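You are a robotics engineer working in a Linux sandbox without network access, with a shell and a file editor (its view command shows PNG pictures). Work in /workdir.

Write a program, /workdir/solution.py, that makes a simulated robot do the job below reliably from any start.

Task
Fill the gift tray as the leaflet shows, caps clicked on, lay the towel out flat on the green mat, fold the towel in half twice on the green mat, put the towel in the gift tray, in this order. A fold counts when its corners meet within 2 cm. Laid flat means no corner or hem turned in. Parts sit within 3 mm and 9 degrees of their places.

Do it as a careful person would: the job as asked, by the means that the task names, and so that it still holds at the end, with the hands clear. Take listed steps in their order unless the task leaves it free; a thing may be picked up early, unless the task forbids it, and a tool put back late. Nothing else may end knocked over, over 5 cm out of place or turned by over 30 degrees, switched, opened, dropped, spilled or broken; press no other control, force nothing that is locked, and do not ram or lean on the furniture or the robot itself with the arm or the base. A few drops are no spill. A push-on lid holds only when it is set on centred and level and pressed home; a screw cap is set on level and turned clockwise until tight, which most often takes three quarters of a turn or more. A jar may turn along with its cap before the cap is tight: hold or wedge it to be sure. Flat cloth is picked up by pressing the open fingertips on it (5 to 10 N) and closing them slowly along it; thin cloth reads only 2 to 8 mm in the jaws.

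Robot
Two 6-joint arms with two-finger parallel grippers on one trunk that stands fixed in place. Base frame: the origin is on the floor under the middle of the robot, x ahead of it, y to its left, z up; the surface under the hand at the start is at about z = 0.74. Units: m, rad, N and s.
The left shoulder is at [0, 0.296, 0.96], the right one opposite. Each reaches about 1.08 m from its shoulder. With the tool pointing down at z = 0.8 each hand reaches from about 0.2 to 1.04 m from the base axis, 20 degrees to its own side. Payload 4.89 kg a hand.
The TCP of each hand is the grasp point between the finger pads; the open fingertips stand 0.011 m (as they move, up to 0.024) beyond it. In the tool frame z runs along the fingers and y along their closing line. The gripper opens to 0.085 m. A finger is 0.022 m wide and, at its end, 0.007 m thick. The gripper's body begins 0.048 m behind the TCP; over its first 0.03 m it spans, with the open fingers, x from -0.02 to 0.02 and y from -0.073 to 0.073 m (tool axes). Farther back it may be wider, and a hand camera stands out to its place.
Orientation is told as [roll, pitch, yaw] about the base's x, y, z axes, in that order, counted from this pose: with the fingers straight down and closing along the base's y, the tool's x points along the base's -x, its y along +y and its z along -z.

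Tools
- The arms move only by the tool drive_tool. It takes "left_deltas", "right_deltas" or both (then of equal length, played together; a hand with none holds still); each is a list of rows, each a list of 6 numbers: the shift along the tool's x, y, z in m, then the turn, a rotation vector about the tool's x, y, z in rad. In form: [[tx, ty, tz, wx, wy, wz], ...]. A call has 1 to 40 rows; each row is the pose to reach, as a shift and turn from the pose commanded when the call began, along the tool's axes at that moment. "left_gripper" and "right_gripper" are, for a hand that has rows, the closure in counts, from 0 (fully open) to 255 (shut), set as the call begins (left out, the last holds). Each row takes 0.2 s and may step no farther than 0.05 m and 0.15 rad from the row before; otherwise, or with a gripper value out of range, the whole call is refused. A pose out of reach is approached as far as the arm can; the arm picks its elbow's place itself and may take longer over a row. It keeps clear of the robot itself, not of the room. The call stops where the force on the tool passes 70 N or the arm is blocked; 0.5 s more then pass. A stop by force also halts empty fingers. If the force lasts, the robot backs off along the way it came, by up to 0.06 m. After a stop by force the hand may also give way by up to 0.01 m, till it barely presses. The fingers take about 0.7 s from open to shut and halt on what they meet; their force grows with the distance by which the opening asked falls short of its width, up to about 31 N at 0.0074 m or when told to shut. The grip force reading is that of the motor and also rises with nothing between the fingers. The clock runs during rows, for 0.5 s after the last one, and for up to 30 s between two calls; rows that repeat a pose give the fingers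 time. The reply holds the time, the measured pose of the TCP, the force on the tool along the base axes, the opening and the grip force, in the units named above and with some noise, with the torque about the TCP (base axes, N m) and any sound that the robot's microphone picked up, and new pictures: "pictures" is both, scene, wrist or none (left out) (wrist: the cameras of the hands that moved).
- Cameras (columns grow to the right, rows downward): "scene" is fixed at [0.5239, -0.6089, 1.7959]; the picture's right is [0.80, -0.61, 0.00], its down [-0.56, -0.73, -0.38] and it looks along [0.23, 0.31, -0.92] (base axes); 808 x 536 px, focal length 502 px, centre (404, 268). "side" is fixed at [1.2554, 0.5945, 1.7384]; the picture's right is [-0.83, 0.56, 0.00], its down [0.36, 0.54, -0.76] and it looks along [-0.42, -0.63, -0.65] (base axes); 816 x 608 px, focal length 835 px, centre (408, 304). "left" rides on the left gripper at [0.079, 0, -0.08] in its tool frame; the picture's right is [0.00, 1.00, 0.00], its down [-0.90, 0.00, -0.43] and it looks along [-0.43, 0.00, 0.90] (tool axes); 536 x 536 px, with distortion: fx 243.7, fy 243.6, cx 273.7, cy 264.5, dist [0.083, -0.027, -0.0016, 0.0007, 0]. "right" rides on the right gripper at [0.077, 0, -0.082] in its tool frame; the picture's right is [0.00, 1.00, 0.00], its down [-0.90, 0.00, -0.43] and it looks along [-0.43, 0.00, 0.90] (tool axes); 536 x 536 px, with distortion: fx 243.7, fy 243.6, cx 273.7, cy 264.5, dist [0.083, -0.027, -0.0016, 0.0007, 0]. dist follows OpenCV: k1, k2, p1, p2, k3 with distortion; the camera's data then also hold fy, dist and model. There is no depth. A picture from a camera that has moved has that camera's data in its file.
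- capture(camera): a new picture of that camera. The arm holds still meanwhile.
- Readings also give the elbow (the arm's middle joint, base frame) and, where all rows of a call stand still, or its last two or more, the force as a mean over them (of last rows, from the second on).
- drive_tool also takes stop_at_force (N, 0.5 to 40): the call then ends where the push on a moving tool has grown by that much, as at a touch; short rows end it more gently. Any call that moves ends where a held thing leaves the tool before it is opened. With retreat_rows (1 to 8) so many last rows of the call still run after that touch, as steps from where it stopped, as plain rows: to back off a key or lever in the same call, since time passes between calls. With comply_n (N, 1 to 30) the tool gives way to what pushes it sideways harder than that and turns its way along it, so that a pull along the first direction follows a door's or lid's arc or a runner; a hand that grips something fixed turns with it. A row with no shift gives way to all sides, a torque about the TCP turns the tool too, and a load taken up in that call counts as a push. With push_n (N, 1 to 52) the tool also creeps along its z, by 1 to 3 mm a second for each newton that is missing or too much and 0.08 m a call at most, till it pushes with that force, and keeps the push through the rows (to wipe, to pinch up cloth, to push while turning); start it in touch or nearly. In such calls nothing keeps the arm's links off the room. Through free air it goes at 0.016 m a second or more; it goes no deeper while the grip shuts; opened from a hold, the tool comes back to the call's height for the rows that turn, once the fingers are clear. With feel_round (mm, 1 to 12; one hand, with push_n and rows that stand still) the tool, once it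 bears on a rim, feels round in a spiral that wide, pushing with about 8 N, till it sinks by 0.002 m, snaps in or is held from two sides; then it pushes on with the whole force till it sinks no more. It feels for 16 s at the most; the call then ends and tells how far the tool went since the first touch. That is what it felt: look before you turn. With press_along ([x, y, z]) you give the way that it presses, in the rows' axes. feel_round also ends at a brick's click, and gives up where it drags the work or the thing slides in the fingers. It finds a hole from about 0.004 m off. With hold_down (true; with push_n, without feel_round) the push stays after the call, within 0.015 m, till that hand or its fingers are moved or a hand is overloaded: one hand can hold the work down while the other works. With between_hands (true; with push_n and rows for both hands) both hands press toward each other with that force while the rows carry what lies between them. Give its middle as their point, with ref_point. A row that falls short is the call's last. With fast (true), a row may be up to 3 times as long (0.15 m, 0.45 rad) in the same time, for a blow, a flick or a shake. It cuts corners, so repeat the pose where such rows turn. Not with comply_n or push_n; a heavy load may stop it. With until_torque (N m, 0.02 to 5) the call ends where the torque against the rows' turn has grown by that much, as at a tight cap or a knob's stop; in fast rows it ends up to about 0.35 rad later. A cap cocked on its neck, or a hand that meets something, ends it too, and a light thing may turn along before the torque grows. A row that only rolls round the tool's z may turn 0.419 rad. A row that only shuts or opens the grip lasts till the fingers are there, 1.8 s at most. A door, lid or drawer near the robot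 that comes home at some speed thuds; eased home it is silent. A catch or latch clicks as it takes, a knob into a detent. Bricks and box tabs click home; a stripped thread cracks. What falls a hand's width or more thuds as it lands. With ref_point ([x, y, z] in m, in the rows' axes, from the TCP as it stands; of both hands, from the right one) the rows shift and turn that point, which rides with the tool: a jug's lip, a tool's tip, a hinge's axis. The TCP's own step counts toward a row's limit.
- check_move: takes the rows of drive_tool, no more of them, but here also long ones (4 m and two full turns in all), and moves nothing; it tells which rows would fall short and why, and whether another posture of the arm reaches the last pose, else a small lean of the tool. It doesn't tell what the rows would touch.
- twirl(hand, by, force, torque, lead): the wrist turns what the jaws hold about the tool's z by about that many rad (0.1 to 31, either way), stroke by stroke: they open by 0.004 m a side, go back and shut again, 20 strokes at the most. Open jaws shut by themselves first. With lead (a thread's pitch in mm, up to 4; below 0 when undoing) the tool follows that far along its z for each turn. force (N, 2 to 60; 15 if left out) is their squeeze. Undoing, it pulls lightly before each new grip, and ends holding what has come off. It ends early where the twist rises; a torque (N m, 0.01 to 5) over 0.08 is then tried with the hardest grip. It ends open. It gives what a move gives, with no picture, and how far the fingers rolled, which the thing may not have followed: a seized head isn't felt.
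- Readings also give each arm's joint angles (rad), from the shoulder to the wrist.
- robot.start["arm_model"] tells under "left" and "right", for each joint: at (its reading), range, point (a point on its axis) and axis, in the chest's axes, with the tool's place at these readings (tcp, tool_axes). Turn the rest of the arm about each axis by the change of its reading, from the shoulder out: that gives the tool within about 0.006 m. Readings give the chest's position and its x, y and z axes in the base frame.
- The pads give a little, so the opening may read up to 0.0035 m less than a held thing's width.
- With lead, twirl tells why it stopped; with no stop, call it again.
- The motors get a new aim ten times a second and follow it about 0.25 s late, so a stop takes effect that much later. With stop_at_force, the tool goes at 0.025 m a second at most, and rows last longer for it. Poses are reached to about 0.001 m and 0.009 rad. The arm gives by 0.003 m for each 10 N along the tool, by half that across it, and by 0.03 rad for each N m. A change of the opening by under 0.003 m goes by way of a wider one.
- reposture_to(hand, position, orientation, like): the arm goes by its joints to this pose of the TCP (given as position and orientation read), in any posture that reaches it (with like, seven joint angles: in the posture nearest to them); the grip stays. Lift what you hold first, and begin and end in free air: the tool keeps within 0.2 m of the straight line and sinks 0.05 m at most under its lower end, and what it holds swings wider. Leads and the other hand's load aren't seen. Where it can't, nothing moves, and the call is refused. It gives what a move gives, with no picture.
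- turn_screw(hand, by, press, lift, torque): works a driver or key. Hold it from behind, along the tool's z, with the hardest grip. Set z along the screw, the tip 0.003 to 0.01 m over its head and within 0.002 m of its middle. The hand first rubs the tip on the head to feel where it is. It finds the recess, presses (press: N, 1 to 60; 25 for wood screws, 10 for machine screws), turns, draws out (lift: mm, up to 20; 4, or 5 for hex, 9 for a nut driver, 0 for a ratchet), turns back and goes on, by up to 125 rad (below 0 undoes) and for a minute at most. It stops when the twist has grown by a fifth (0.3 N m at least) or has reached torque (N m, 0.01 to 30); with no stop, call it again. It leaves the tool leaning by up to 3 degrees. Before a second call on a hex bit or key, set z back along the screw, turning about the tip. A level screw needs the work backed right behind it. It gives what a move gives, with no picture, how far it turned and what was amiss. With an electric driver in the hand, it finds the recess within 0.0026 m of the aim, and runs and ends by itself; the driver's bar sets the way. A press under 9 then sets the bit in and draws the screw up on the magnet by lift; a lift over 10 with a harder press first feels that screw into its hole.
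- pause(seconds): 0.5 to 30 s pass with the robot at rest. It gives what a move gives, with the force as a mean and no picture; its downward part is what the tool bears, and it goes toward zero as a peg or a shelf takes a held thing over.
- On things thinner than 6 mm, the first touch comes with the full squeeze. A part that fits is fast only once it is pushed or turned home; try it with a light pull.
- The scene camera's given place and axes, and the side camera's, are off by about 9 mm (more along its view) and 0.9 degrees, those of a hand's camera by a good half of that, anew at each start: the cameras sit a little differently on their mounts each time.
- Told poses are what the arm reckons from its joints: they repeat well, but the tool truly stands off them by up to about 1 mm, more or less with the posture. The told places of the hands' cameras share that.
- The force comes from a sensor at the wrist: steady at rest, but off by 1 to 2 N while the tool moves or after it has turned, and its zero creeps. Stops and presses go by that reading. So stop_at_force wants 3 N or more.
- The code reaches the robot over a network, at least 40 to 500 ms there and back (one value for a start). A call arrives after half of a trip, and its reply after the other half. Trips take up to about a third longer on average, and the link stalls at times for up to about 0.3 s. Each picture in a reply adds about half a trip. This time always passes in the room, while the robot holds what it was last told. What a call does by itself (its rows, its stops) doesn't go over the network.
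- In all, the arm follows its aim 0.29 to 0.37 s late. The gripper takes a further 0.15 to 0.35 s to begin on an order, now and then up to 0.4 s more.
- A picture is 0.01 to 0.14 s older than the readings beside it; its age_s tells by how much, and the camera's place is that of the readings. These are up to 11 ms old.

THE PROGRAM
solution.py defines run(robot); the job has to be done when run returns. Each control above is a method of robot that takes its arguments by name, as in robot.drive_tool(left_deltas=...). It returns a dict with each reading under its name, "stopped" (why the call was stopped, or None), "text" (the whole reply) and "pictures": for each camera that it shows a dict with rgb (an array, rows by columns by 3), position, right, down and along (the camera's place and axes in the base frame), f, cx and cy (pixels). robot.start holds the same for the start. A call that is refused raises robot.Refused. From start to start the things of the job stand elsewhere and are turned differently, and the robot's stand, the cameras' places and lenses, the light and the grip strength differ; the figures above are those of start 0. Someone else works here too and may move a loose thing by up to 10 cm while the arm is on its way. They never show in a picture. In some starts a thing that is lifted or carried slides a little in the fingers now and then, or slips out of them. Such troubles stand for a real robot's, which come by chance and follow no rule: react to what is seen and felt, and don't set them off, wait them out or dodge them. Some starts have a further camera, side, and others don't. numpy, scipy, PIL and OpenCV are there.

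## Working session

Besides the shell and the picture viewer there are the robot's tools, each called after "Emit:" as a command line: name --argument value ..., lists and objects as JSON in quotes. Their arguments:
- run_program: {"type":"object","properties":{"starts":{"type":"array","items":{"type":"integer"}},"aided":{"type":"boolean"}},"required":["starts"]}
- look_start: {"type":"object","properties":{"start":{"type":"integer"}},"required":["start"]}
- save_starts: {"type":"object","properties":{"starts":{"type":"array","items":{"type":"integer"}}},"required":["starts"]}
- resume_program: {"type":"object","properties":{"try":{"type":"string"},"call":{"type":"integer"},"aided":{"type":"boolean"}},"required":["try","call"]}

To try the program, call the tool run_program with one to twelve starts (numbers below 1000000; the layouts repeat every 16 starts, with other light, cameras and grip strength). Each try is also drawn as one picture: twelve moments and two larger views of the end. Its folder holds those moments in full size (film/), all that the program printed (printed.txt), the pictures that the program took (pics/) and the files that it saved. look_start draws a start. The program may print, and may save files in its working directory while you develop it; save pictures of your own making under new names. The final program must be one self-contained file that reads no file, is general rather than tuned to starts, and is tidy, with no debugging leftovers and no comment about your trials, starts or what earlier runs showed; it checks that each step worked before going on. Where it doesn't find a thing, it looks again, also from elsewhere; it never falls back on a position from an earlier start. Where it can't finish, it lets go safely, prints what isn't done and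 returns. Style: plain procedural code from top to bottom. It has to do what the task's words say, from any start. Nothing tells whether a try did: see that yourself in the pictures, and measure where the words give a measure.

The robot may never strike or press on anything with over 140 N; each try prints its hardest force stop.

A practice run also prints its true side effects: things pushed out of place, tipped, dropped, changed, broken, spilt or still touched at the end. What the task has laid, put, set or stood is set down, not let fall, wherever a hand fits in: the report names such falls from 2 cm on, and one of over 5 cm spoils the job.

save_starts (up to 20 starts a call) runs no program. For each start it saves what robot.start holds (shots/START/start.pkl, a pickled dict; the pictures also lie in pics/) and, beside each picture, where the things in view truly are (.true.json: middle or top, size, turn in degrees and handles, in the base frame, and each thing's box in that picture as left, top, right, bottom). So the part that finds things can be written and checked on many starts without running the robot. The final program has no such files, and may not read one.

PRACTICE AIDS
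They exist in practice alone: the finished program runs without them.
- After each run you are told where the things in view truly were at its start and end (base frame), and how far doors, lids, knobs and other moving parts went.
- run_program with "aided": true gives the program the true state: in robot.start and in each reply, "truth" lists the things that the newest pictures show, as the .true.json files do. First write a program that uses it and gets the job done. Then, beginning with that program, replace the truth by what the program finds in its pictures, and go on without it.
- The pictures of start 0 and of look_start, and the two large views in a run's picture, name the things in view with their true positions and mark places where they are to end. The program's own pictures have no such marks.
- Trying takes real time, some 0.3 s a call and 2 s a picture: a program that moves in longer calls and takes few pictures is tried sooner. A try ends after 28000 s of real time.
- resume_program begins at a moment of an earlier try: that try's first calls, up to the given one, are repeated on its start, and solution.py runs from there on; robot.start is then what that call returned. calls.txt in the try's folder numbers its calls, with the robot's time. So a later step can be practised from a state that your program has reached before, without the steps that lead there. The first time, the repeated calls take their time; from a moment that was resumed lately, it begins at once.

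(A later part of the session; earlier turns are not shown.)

```bash
cd /workdir; cat src/e3.py; cat src/towel.py
```

```text
def run(robot):
    begin(robot)
    park('left'); park('right')
    state['mat']=rough_mat(look('scene'))
    snap('scene'); layout()
    calibrate('left'); park('left')
    calibrate('right')
    try:
        do_towel(on_mat(0.01-0.032,-0.355,0.746))
    except GiveUp as e:
        print('GIVEUP',e)


# ---------------------------------------------------------------- seeing the towel

TOWEL_SIZE = np.array([0.275, 0.41])
CLOTH_TOP = TABLE + 0.003
STRIP_SIZE = np.array([0.139, 0.425])
FOLDED_SIZE = np.array([0.147, 0.207])
LAYER = 0.006
PINCH_INSET = 0.035
PINCH_WIDTH = 0.065
SINGLE_LAYER = 0.0082
ATTEMPTS = 4
ROUNDS = 1


def other(hand):
    return "right" if hand == "left" else "left"


def towel_outline(view, z):
    """The towel's outline seen from above, one point every millimetre, or None."""
    grid = plan_grid(on_mat(0, -0.03), 0.28, 0.48, z, 0.001)
    red, blue = colour_ratios(view["rgb"], 0.8)
    purple = sample(np.where(free_pixels(view) > 0, blue + 0.3 * red, -1).astype(np.float32), project(view, grid))
    patch = largest_patch(cv2.morphologyEx(np.uint8(purple > 0.12), cv2.MORPH_OPEN, np.ones((3, 3))))
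    if patch.sum() < 5000:
        return None
    border = max(cv2.findContours(np.uint8(patch), cv2.RETR_EXTERNAL, cv2.CHAIN_APPROX_NONE)[0], key=len)[:, 0]
    points = ndimage.gaussian_filter1d(grid[border[:, 1], border[:, 0]], 1.0, axis=0, mode="wrap")
    if area(points) < 0:
        points = points[::-1]
    length = np.r_[0, np.cumsum(np.linalg.norm(np.diff(points, axis=0), axis=1))]
    return np.column_stack([np.interp(np.arange(0, length[-1], 0.001), length, points[:, k]) for k in range(3)])


def area(points):
    following = np.roll(points, -1, axis=0)
    return float(np.sum(points[:, 0] * following[:, 1] - points[:, 1] * following[:, 0]) / 2)


def outline_tips(points, view):
    """The pointed places of an outline, the likeliest corners of the towel first."""
    shade = shade_of(view)
    inside = np.stack(np.meshgrid(*[np.linspace(0.006, 0.036, 10)] * 2), axis=-1)
    ahead, behind = np.roll(points, -25, axis=0) - points, np.roll(points, 25, axis=0) - points
    angles = np.arctan2(np.cross(ahead, behind)[:, 2], np.sum(ahead * behind, axis=1)) % (2 * math.pi)
    tips = []
    for i in np.flatnonzero((angles == ndimage.minimum_filter1d(angles, 41, mode="wrap")) & (angles < 2.4)):
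        legs, bend = [], 0.0
        for way in (1, -1):
            leg = points[(i + way * np.arange(5, 36)) % len(points)]
            legs.append(unit(leg[-1] - leg[0]))
            bend += np.abs(np.cross(leg - leg[0], legs[-1])[:, 2]).max()
        angle = math.acos(np.clip(legs[0] @ legs[1], -1, 1))
        creases = sample(shade, project(view, points[i] + inside @ legs)).std()
        tips.append({"point": points[i], "legs": legs, "inward": bearing(legs[0] + legs[1]), "angle": angle,
                     "doubt": abs(angle - math.pi / 2) + 100 * bend + 3 * creases})
    return sorted(tips, key=lambda tip: tip["doubt"])


def see_towel(hand, target, distance=0.42, layers=1):
    """Outline and tips of the towel, and the view from above that shows them; looks again where it finds none."""
    for place, height in ((target, distance), (on_mat(0, 0), 0.48), (on_mat(-0.03, -0.25), 0.45)):
        view = look_from(hand, *viewpoint(hand, place, height, 0.0), grip=0)
        points = towel_outline(view, target[2] + layers * LAYER / 2)
        keep("towel", (view, dev_towel(), state["mat"][0], points))
        if points is not None:
            return points, outline_tips(points, view), view
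    raise GiveUp("the towel is nowhere to be seen")


def dents(points):
    """How far each point of an outline lies inside of its convex hull."""
    planes = spatial.ConvexHull(points[:, :2]).equations
    return -(points[:, :2] @ planes[:, :2].T + planes[:, 2]).max(axis=1)


def left_flap_on_top(points, view):
    """For a towel doubled along its diagonal: the edge of the upper flap runs on beyond the notch between the flaps."""
    notch = np.argmax(dents(points) * (points[:, 0] < on_mat(0.03, 0)[0]))
    length, side = np.meshgrid(np.linspace(0.015, 0.09, 26), np.linspace(-0.005, 0.005, 11))
    shade, strength = shade_of(view), []
    for way in (-1, 1):
        along = bearing(points[notch] - points[(notch + 35 * way) % len(points)])
        strips = [placed(upright(points[notch], along + angle), np.dstack([length, side, 0 * side]))
                  for angle in np.linspace(-0.2, 0.2, 17)]
        profiles = np.array([sample(shade, project(view, strip)).mean(axis=1) for strip in strips])
        strength.append(np.abs(profiles[:, 2:] - profiles[:, :-2]).max())
    return strength[0] > strength[1]


def find_table_edge(hand, rim, outward):
    """A point on the table's edge, sought outward from a point on the rim of the mat."""
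    view = look_from(hand, *viewpoint(hand, rim + outward * 0.08, 0.33, 0.0), grip=0)
    steps = np.arange(0.005, 0.22, 0.0005)
    grid = np.array([rim + np.cross(UP, outward) * side + np.outer(steps, outward) for side in np.arange(-0.06, 0.06, 0.005)])
    profile = np.median(sample(shade_of(view), project(view, grid)), axis=0)
    jumps = np.abs(profile[4:] - profile[:-4])
    return rim + outward * steps[2:-2][np.argmax(np.minimum(jumps, 0.25) + 0.01 * jumps - 0.5 * steps[2:-2])]


def fitted_rectangle(points):
    """Corners of the smallest rectangle round an outline: far left, near left, near right, far right."""
    middle, sides, angle = cv2.minAreaRect(points[:, :2].astype(np.float32))
    corners = rectangle(vec(*middle, CLOTH_TOP), sides[0] / 2, sides[1] / 2, math.radians(angle))
    return np.roll(corners, -np.argmax((corners - corners.mean(axis=0)) @ heading(state["mat"][1] + math.pi / 4)), axis=0)


def side_lengths(points):
    corners = fitted_rectangle(points)
    return np.sort([norm(corners[0] - corners[1]), norm(corners[1] - corners[2])])


def is_neat(points, size):
    """Whether the outline is a rectangle of this size; layers that miss each other make it larger or ragged."""
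    sides = side_lengths(points)
    print("   neat?", sides.round(4), round(area(points) / sides.prod(), 3))
    return np.abs(sides - size).max() < 0.011 and area(points) > 0.915 * sides.prod()


def rolled_corners(points):
    """The corners, as numbered by fitted_rectangle, beside which the hems are drawn in."""
    depth = dents(points)
    return [k for k, corner in enumerate(fitted_rectangle(points))
            if depth[np.linalg.norm(points - corner, axis=1) < 0.07].max(initial=0) > 0.009]


def lies_flat(points):
    sides = side_lengths(points)
    gaps = [np.linalg.norm(points - corner, axis=1).min() for corner in fitted_rectangle(points)]
    print("   flat?", sides.round(4), np.round(gaps, 4), round(area(points) / TOWEL_SIZE.prod(), 3))
    return (max(gaps) < 0.014 and (sides > TOWEL_SIZE - 0.003).all() and area(points) > 0.985 * TOWEL_SIZE.prod()
            and not rolled_corners(points))


# ---------------------------------------------------------------- handling cloth

def pinch_axes(hand, point, inward, later=()):
    """Tool axes for a pinch whose ridge runs along inward, such that the wrist can follow the later directions."""
    options = []
    for flip in (0.0, math.pi):
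        arm = arm_posture(hand, point, hand_axes())[0]
        roll = wrap(inward + flip - arm)
        if any(abs(roll + wrap(angle - inward)) > 2.85 for angle in later):
            continue
        for lean in np.arange(-0.6, 0.41, 0.05):
            axes = hand_axes(inward + flip, lean)
            if all(in_reach(hand, *fingertip_pose(at_height(point, z), axes)) for z in (TABLE, TABLE + 0.06)):
                options.append((abs(lean) + 0.05 * flip + 0.02 * abs(roll), flip, axes))
    return min(options, key=lambda option: option[0])[1:] if options else None


def pinch(hand, point, inward, later=(), width=PINCH_WIDTH, force=7):
    """Press the open fingertips on the cloth and close them; the hand stays down on the table."""
    found = pinch_axes(hand, point, inward, later)
    if found is None:
        raise Slipped("out of reach")
    state["flip"][hand], axes = found
    travel({hand: [fingertip_pose(point + UP * z, axes, width) for z in (0.072, 0.015)]}, grips={hand: counts(width)})
    move(hand, *fingertip_pose(at_height(point, TABLE - 0.005), axes, width), step=0.004, stop_at_force=5)
    set_grip(hand, 255, rows=4, push_n=force)
    show("pinched", hand)
    shift(hand, UP * 0.004)


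def holding(hand, tip, inward, tilt=0.0):
    """The pose in which a hand holds its pinch at tip with the ridge along inward; tilt points the fingers ahead."""
    axes = turn([0.0, -tilt, 0.0]) @ hand_axes(inward + state["flip"][hand])
    return fingertip_pose(tip, stretched_to(hand, tip - axes[:, 2] * 0.024, axes))


def carry_cloth(paths, step=0.025, rest=0):
    """Move pinches through waypoints (tip, inward) and make sure that the cloth has come along."""
    reply = travel({hand: [holding(hand, *goal) for goal in path] for hand, path in paths.items()}, step=step, rest=rest)
    show("carried"); dev_towel()
    if reply["stopped"] or min(opening(hand) for hand in paths) < 0.0015:
        raise Slipped("the towel left the fingers")


def let_go(hands, width=0.05):
    drive({hand: [aim(hand)] * 4 for hand in hands}, {hand: counts(width) for hand in hands})
    clear = {hand: aim(hand)[0] - aim(hand)[1][:, 2] * 0.07 for hand in hands}
    travel({hand: [(clear[hand], stretched_to(hand, clear[hand], aim(hand)[1]))] for hand in hands}, step=0.02)


def fingertip(hand):
    point, axes = aim(hand)
    return point + axes[:, 2] * tip_length(0.0)


def both_hands(path, half, inward, **options):
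    """Carry two pinches side by side through places (x on the mat, height)."""
    carry_cloth({hand: [(on_mat(x, side * half, TABLE + z), inward[hand]) for x, z in path]
                 for hand, side in zip(HANDS, (1, -1))}, **options)


def facing(way):
    """The directions of the two ridges when the cloth trails the hands, or hangs between them (way 0)."""
    return {hand: state["mat"][1] + math.atan2(-side, -way) for hand, side in zip(HANDS, (1, -1))}


def pinch_corner(hand, tip, later=()):
    pinch(hand, tip["point"] + heading(tip["inward"]) * PINCH_INSET, tip["inward"], later)


def lift_corner(hand, tip, later=()):
    pinch_corner(hand, tip, later)
    carry_cloth({hand: [(at_height(fingertip(hand), TABLE + 0.04), tip["inward"])]}, step=0.01)


def pull_taut(x, inward):
    """Hang the towel from both hands and draw them apart till it is taut; returns half of the span that is not."""
    half = min(norm(fingertip("left") - fingertip("right")) / 2 - 0.005, 0.15)
    both_hands([(x, 0.31)], half, inward, rest=3)
    reply = travel({hand: [holding(hand, on_mat(x, side * 0.21, TABLE + 0.31), inward[hand])]
                    for hand, side in zip(HANDS, (1, -1))}, step=0.005, stop_at_force=3)
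    half = norm(fingertip("left") - fingertip("right")) / 2
    show("taut %.3f" % (2 * half)); dev_towel()
    if not reply["stopped"]:
        raise Slipped("the towel does not come taut")
    return half - 0.009


def draw_toward_robot():
    """Stretch the edge that the hands hold and draw the towel out by it."""
    half = pull_taut(0.0, facing(-1))
    if half < 0.14:
        raise Slipped("the hands do not hold a long edge")
    both_hands([(0.15, 0.29)], half, facing(-1), rest=4)
    both_hands([(0.1, 0.23), (-0.1, 0.06), (-0.17, 0.03), (-0.2, 0.012)], half, facing(-1))
    let_go(HANDS)


def put_down():
    """Lay whatever hangs from the hands on the mat, and let go."""
    holders = [hand for hand in HANDS if 0.0015 < opening(hand) < 0.02 and fingertip(hand)[2] > TABLE + 0.06]
    let_go([hand for hand in HANDS if hand not in holders[:1]])
    for hand in holders[:1]:
        park(other(hand))
        side, axes = (1 if hand == "left" else -1), aim(hand)[1]
        points = [on_mat(-0.02, -0.08 * side, TABLE + 0.47), on_mat(-0.02, 0.17 * side, TABLE + 0.06)]
        travel({hand: [(point, stretched_to(hand, point, axes)) for point in points]}, step=0.025)
        let_go([hand])


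def drag_out(tip):
    """Hang the towel from the left hand and draw it over the mat, so that its lowest corner trails flat."""
    back = state["mat"][1] - math.pi / 2
    carry_cloth({"left": [(at_height(fingertip("left"), TABLE + 0.04), tip["inward"])]}, step=0.01)
    carry_cloth({"left": [(on_mat(-0.05, 0.0, TABLE + 0.36), tip["inward"]), (on_mat(-0.05, 0.0, TABLE + 0.5), tip["inward"]),
                          (on_mat(-0.05, -0.02, TABLE + 0.5), back), (on_mat(-0.05, -0.18, TABLE + 0.5), back)]}, step=0.035, rest=4)
    end = on_mat(-0.04, 0.32, TABLE + 0.03)
    carry_cloth({"left": [(on_mat(-0.04, -0.13, TABLE + 0.44), back), (on_mat(-0.04, 0.12, TABLE + 0.25), back), (end, back)]})
    trailing = max(see_towel("right", on_mat(-0.02, -0.03), 0.36)[1], key=lambda t: norm(t["point"] - end))
    return trailing, norm(trailing["point"] - end)


def take_diagonal(tips):
    """Find a corner with the left hand and drag the towel out by it; returns the opposite corner and its distance."""
    for _ in range(4):
        park("right")
        tips = [t for t in tips if pinch_axes("left", t["point"] + heading(t["inward"]) * PINCH_INSET, t["inward"])][:3]
        if not tips:
            break
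        for tip in tips:
            pinch_corner("left", tip)
            if 0.0015 < opening("left") < SINGLE_LAYER or tip is tips[-1]:
                break
            let_go(["left"])
        corner, length = drag_out(tip)
        print("   trailing", corner["point"].round(3), round(length, 3), round(corner["angle"], 2), round(corner["doubt"], 2))
        if length > norm(TOWEL_SIZE) - PINCH_INSET - 0.03:
            return corner, length
        let_go(["left"])
        tips = [corner]
    raise Slipped("no corner was caught")


def open_out(tips):
    """Lay the towel doubled along a diagonal, which bares the other two corners, and take it by a long edge."""
    for _ in range(2):
        corner, length = take_diagonal(tips)
        lift_corner("right", corner, later=[facing(0)["right"]])
        half = min(length - PINCH_INSET + 0.015, 0.43) / 2
        both_hands([(-0.1, 0.27), (-0.27, 0.27)], half, facing(0), rest=3)
        both_hands([(-0.27, 0.13), (-0.17, 0.07), (0.02, 0.045), (0.11, 0.012)], half, facing(0))
        let_go(["left"])
        points, tips, view = see_towel("left", on_mat(-0.03, 0.05), 0.32)
        left, right = (min(tips, key=lambda t: norm(t["point"] - on_mat(-0.075, y))) for y in (0.1, -0.1))
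        print("   W", left_flap_on_top(points, view), (left["point"] - on_mat(0, 0)).round(3), round(left["doubt"], 2))
        if left_flap_on_top(points, view) and norm(left["point"] - on_mat(-0.075, 0.1)) < 0.06:
            lift_corner("left", left, later=[facing(-1)["left"]])
            return draw_toward_robot()
        let_go(["right"])
        tips = [right]
    raise Slipped("no long edge came free")


def corner_tips(tips):
    """Far left, near left, near right and far right tip."""
    return [max(tips, key=lambda t: t["point"] @ heading(state["mat"][1] + angle)) for angle in np.radians([45, 135, 225, 315])]


def towel_corners(tips):
    return [tip["point"] for tip in corner_tips(tips)]


def press_on(hand, point, axes, width):
    """Set the open fingertips on the cloth."""
    travel({hand: [fingertip_pose(at_height(point, TABLE + z), axes, width) for z in (0.085, 0.035)]}, grips={hand: counts(width)})
    move(hand, *fingertip_pose(at_height(point, TABLE - 0.005), axes, width), step=0.004, stop_at_force=4)


def slide(moves, width, yaw=0.0):
    """Press on the cloth and slide it; moves gives each hand the place where it begins and where it ends."""
    paths = {}
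    for hand, (start, end) in moves.items():
        axes = next(axes for axes in (hand_axes(state["mat"][1] + yaw, lean) for lean in np.arange(0.0, 0.9, 0.05))
                    if all(in_reach(hand, *fingertip_pose(at_height(p, TABLE + 0.05), axes)) for p in (start, end)))
        press_on(hand, start, axes, width)
        paths[hand] = [(aim(hand)[0] + at_height(end - start, 0), axes)]
    travel(paths, step=0.01, push_n=5)
    show("slid")
    let_go(moves, width)


def slide_onto_mat(tips):
    """Slide the towel by its two far corners to the middle of the mat, which draws it smooth."""
    corners = towel_corners(tips)
    along = unit(corners[0] - corners[3])
    half = norm(corners[0] - corners[3]) / 2 - 0.028
    slide({hand: (corner - along * side * 0.032 + np.cross(UP, along) * 0.02, on_mat(0.105, side * half))
           for hand, corner, side in (("left", corners[0], 1), ("right", corners[3], -1))}, 0.035)


def spread_corner(points, k):
    """Press on both sides of a corner that is rolled up and open the fingers, which draws it flat."""
    hand, corners = HANDS[k // 2], fitted_rectangle(points)
    inward = unit(unit(corners[k - 1] - corners[k]) + unit(corners[k - 3] - corners[k]))
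    point = corners[k] + inward * 0.058
    found = pinch_axes(hand, point, bearing(inward))
    if found:
        park(other(hand))
        press_on(hand, point, found[1], 0.028)
        set_grip(hand, counts(0.028), rows=3, push_n=10)
        set_grip(hand, counts(0.065), rows=6, push_n=8)
        show("spread", hand)
        let_go([hand], 0.065)


def lay_flat():
    """Open the towel out on the mat, anew until it lies flat; returns its tips."""
    again = False
    for attempt in range(ATTEMPTS):
        park("left")
        points, tips, view = see_towel("right", on_mat(0, 0))
        for _ in range(2):
            if area(points) > 0.95 * TOWEL_SIZE.prod() and rolled_corners(points):
                spread_corner(points, rolled_corners(points)[0])
                park("left")
                points, tips, view = see_towel("right", on_mat(0, 0))
        if lies_flat(points):
            return tips
        try:
            left, right = corner_tips(tips)[1:3]
            again = not again and area(points) > 0.7 * TOWEL_SIZE.prod() and norm(left["point"] - right["point"]) > 0.4
            print("ATTEMPT", attempt, "again" if again else "open")
            if again:
                for hand, tip in (("right", right), ("left", left)):
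                    lift_corner(hand, tip, later=[facing(-1)[hand]])
                draw_toward_robot()
            else:
                open_out(tips)
            park("left")
            points, tips, view = see_towel("right", on_mat(-0.05, 0))
            if area(points) > 0.6 * TOWEL_SIZE.prod():
                slide_onto_mat(tips)
        except Slipped as trouble:
            print("SLIP", trouble)
            put_down()
    raise GiveUp("the towel does not lie flat")


# ---------------------------------------------------------------- folding, with the cloth held flat between the fingers

OVERHANG = 0.027
SHEAR = 0.005
LEAD = 0.003
EDGE_GAP = 0.004


def flat_grip(hand, tip, way, lean):
    """The pose of a hand whose fingers lie above and below the cloth; lean turns them from straight down toward way."""
    axes = turn(np.cross(way, UP) * lean) @ hand_axes(bearing(way) + (math.pi / 2 if hand == "left" else -math.pi / 2))
    return fingertip_pose(tip, stretched_to(hand, tip - axes[:, 2] * 0.024, axes, 0.01))


def flattest_lean(hand, tip, way):
    """How near to level the wrist lets the fingers come behind this place at the table's edge."""
    return next(lean for lean in np.arange(1.3, 0.0, -0.025)
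                if wrist_bend(hand, *flat_grip(hand, tip - way * 0.033 - UP * 0.008, way, lean)) < 4.74)


def grip_overhang(places, way, layers):
    """Slip a finger under cloth that stands out over the table's edge, scoop it up and close; returns tips and leans."""
    width = 0.05 + layers * LAYER
    leans = {hand: flattest_lean(hand, place, way) for hand, place in places.items()}

    def tip(hand, x, z):
        ahead, up = math.sin(leans[hand]), math.cos(leans[hand])
        closing = (way * up + UP * ahead) * width / 2 + (way * ahead - UP * up) * (tip_length(0.0) - tip_length(width))
        return at_height(places[hand], TABLE + z) + way * x + closing

    def through(path):
        return {hand: [flat_grip(hand, tip(hand, x, z), way, leans[hand]) for x, z in path] for hand in places}

    low = -0.034 + 0.002 * layers
    travel(through([(-0.045, 0.13), (-0.045, low)]), grips={hand: counts(width) for hand in places})
    show("before %s" % leans)
    travel(through([(-EDGE_GAP, low), (-EDGE_GAP, 0.003)]), step=0.005, stop_at_force=5)
    show("scooped"); dev_towel()
    drive({hand: [aim(hand)] * 5 for hand in places}, {hand: 255 for hand in places})
    show("gripped"); dev_towel()
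    for hand in places: keep("peek", (slim(look(hand)), dev_towel(), None))
    if min(opening(hand) for hand in places) < 0.0018 * layers:
        raise Slipped("the towel is not in the fingers")
    return {hand: fingertip(hand) for hand in places}, leans


def fold_over(corners, edge, way, layers):
    """Fold the cloth that stands out over an edge; corners gives each hand the point that it takes and where that is to go."""
    depths = {hand: (edge - corner) @ way for hand, (corner, _) in corners.items()}
    tips, leans = grip_overhang({hand: corners[hand][0] + way * depths[hand] for hand in corners}, way, layers)
    ends = {hand: at_height(corners[hand][1] - way * depths[hand], TABLE + 1.5 * layers * LAYER + 0.012) for hand in corners}

    def arch(hand, share):
        leg = ends[hand] - tips[hand]
        return flat_grip(hand, tips[hand] + leg * share + UP * 0.455 * norm(leg) * math.sin(math.pi * share), way,
                         np.interp(share, [0.0, 0.55, 1.0], [leans[hand], 0.0, -0.4]))

    reply = travel({hand: [arch(hand, share) for share in np.linspace(0.1, 1.0, 10)] for hand in tips}, step=0.015, rest=2)
    show("folded")
    for hand in tips: keep("peek", (slim(look(hand)), dev_towel(), None))
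    if reply["stopped"] or min(opening(hand) for hand in tips) < 0.0015:
        raise Slipped("the towel left the fingers")
    drive({hand: [aim(hand)] * 4 for hand in tips}, {hand: counts(0.03) for hand in tips})
    travel({hand: [flat_grip(hand, ends[hand] + way * x + UP * z, way, -0.4) for x, z in ((0.03, 0.006), (0.05, 0.02), (0.05, 0.08))]
            for hand in tips}, step=0.012)
    park("left")


def fold_lengthwise(tips, edge):
    """Draw the near hem over the table's near edge and lay it on the far hem; returns the tips of the strip."""
    way, along = heading(state["mat"][1]), heading(state["mat"][1] + math.pi / 2)
    moves = {}
    for hand, corner, side in zip(HANDS, towel_corners(tips)[1:3], (1, -1)):
        start = corner + way * (OVERHANG + 0.022) - along * side * 0.035
        moves[hand] = start, start + way * ((edge - corner) @ way - OVERHANG) + along * side * 0.002
    slide(moves, 0.035)
    park("left")
    _, tips, view = see_towel("right", on_mat(-0.11, 0))
    far_left, near_left, near_right, far_right = towel_corners(tips)
    near_left, near_right = on_plane(view, project(view, [near_left, near_right]), TABLE - 0.007)
    fold_over({"left": (near_left - along * 0.025, far_left - along * (0.025 + SHEAR / 2)),
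               "right": (near_right + along * 0.025, far_right + along * (0.025 - SHEAR / 2))}, edge, way, 1)
    points, tips, _ = see_towel("right", on_mat(-0.03, 0), layers=2)
    show("FOLD1")
    if not is_neat(points, STRIP_SIZE):
        raise Slipped("the corners of the first fold do not meet")
    return tips


def fold_across(tips, edge):
    """Draw the left end of the strip over the table's left edge and lay it on the right end; returns the outline."""
    way = heading(state["mat"][1] - math.pi / 2)
    end = np.mean(towel_corners(tips)[:2], axis=0)
    start = end + way * (OVERHANG + 0.03)
    park("right")
    slide({"left": (start, start + way * ((edge - end) @ way - OVERHANG - SHEAR))}, 0.08, -math.pi / 2)
    far_left, near_left, near_right, far_right = towel_corners(see_towel("left", on_mat(-0.03, 0.2), layers=2)[1])
    fold_over({"left": (far_left + unit(near_left - far_left) * 0.05,
                        far_right + unit(near_right - far_right) * 0.05 + way * LEAD)}, edge, way, 2)
    points = see_towel("right", on_mat(-0.03, 0.1), 0.33, layers=4)[0]
    show("FOLD2")
    if not is_neat(points, FOLDED_SIZE):
        raise Slipped("the corners of the second fold do not meet")
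    return points


def turn_to_table_edge(points, edge):
    """Press on the folded towel and turn it so that its open end stands out over the table's near edge."""
    corners = fitted_rectangle(points)
    length, way = norm(corners[3] - corners[0]), heading(state["mat"][1])
    press_on("right", corners.mean(axis=0), hand_axes(bearing(corners[3] - corners[0]) + math.pi / 2), 0.085)
    end = at_height(edge + way * (length / 2 - OVERHANG - SHEAR), aim("right")[0][2])
    turned = hand_axes(state["mat"][1] - math.pi / 2)
    travel({"right": [(end + way * 0.06, turned), (end, turned)]}, step=0.008, turn_step=0.08, push_n=6, rest=2)
    show("turned", "right")
    shift("right", UP * 0.06, step=0.02)
    return see_towel("right", edge + way * 0.06, 0.33, layers=4)[0]


def put_in_tray(points, edge, goal):
    """Take the folded towel by its open end and lay it in the tray; level fingers keep its layers from shifting."""
    corners = fitted_rectangle(turn_to_table_edge(points, edge))
    show("EDGE")
    way, along = heading(state["mat"][1]), heading(state["mat"][1] + math.pi / 2)
    end = (corners[1] + corners[2]) / 2 - along * 0.018
    depth = (edge - end) @ way
    tip = grip_overhang({"right": end + way * depth}, way, 4)[0]["right"]
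    hanging = norm(corners[0] - corners[1]) - depth + EDGE_GAP

    def through(origin, path):
        return {"right": [flat_grip("right", origin + way * x + UP * z, way, 1.2) for x, z in path]}

    travel(through(tip, [(0.01, 0.03), (0.05, 0.12), (0.12, 0.23)]), step=0.02)
    show("lifted", "right"); dev_towel()
    if opening("right") < 0.007:
        raise Slipped("a layer fell out of the fingers")
    middle = goal - along * 0.018
    reply = travel(through(middle, [(0.065, hanging + 0.06)]), step=0.02, rest=5)
    if reply["stopped"] or opening("right") < 0.007:
        raise Slipped("the towel left the fingers")
    travel(through(middle, [(0.07, hanging - 0.01), (0.04, hanging - 0.05), (-0.03, 0.085), (-0.07, 0.058)]), step=0.012, rest=2)
    show("laid", "right"); dev_towel()
    set_grip("right", counts(0.03), rows=4)
    travel(through(middle, [(-0.11, 0.062), (-0.11, 0.12)]), step=0.012)
    points = see_towel("right", goal, 0.36, layers=4)[0]
    show("TRAY")
    if not is_neat(points, FOLDED_SIZE + vec(0, 0.002)) or np.abs(fitted_rectangle(points).mean(axis=0) - goal)[:2].max() > 0.025:
        raise Slipped("the towel does not lie folded in the tray")


def fetch_to_mat():
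    """Bring the towel back from where the left hand cannot take it."""
    park("left")
    points = see_towel("right", on_mat(-0.03, -0.15), 0.48)[0]
    if (points.mean(axis=0) - on_mat(0, 0))[1] < -0.17:
        pinch("right", at_height(points.mean(axis=0), TABLE + 0.04), state["mat"][1] + math.pi / 2)
        carry_cloth({"right": [(at_height(fingertip("right"), TABLE + 0.45), state["mat"][1] + math.pi / 2)]})
        put_down()


def do_towel(goal):
    """Lay flat, fold twice and put in the tray, anew from the beginning when a step fails."""
    near = find_table_edge("right", on_mat(-MAT_SIZE[0] / 2, -0.02), -heading(state["mat"][1]))
    left = find_table_edge("left", on_mat(0, MAT_SIZE[1] / 2), heading(state["mat"][1] + math.pi / 2))
    print("edges", near - on_mat(0, 0), left - on_mat(0, 0))
    for attempt in range(ROUNDS):
        try:
            if attempt:
                put_down()
                fetch_to_mat()
            tips = lay_flat()
            show("FLAT")
            return put_in_tray(fold_across(fold_lengthwise(tips, near), left), near, goal)
        except Slipped as trouble:
            print("REFOLD", trouble)
    raise GiveUp("the towel does not lie neatly folded in the tray")
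```

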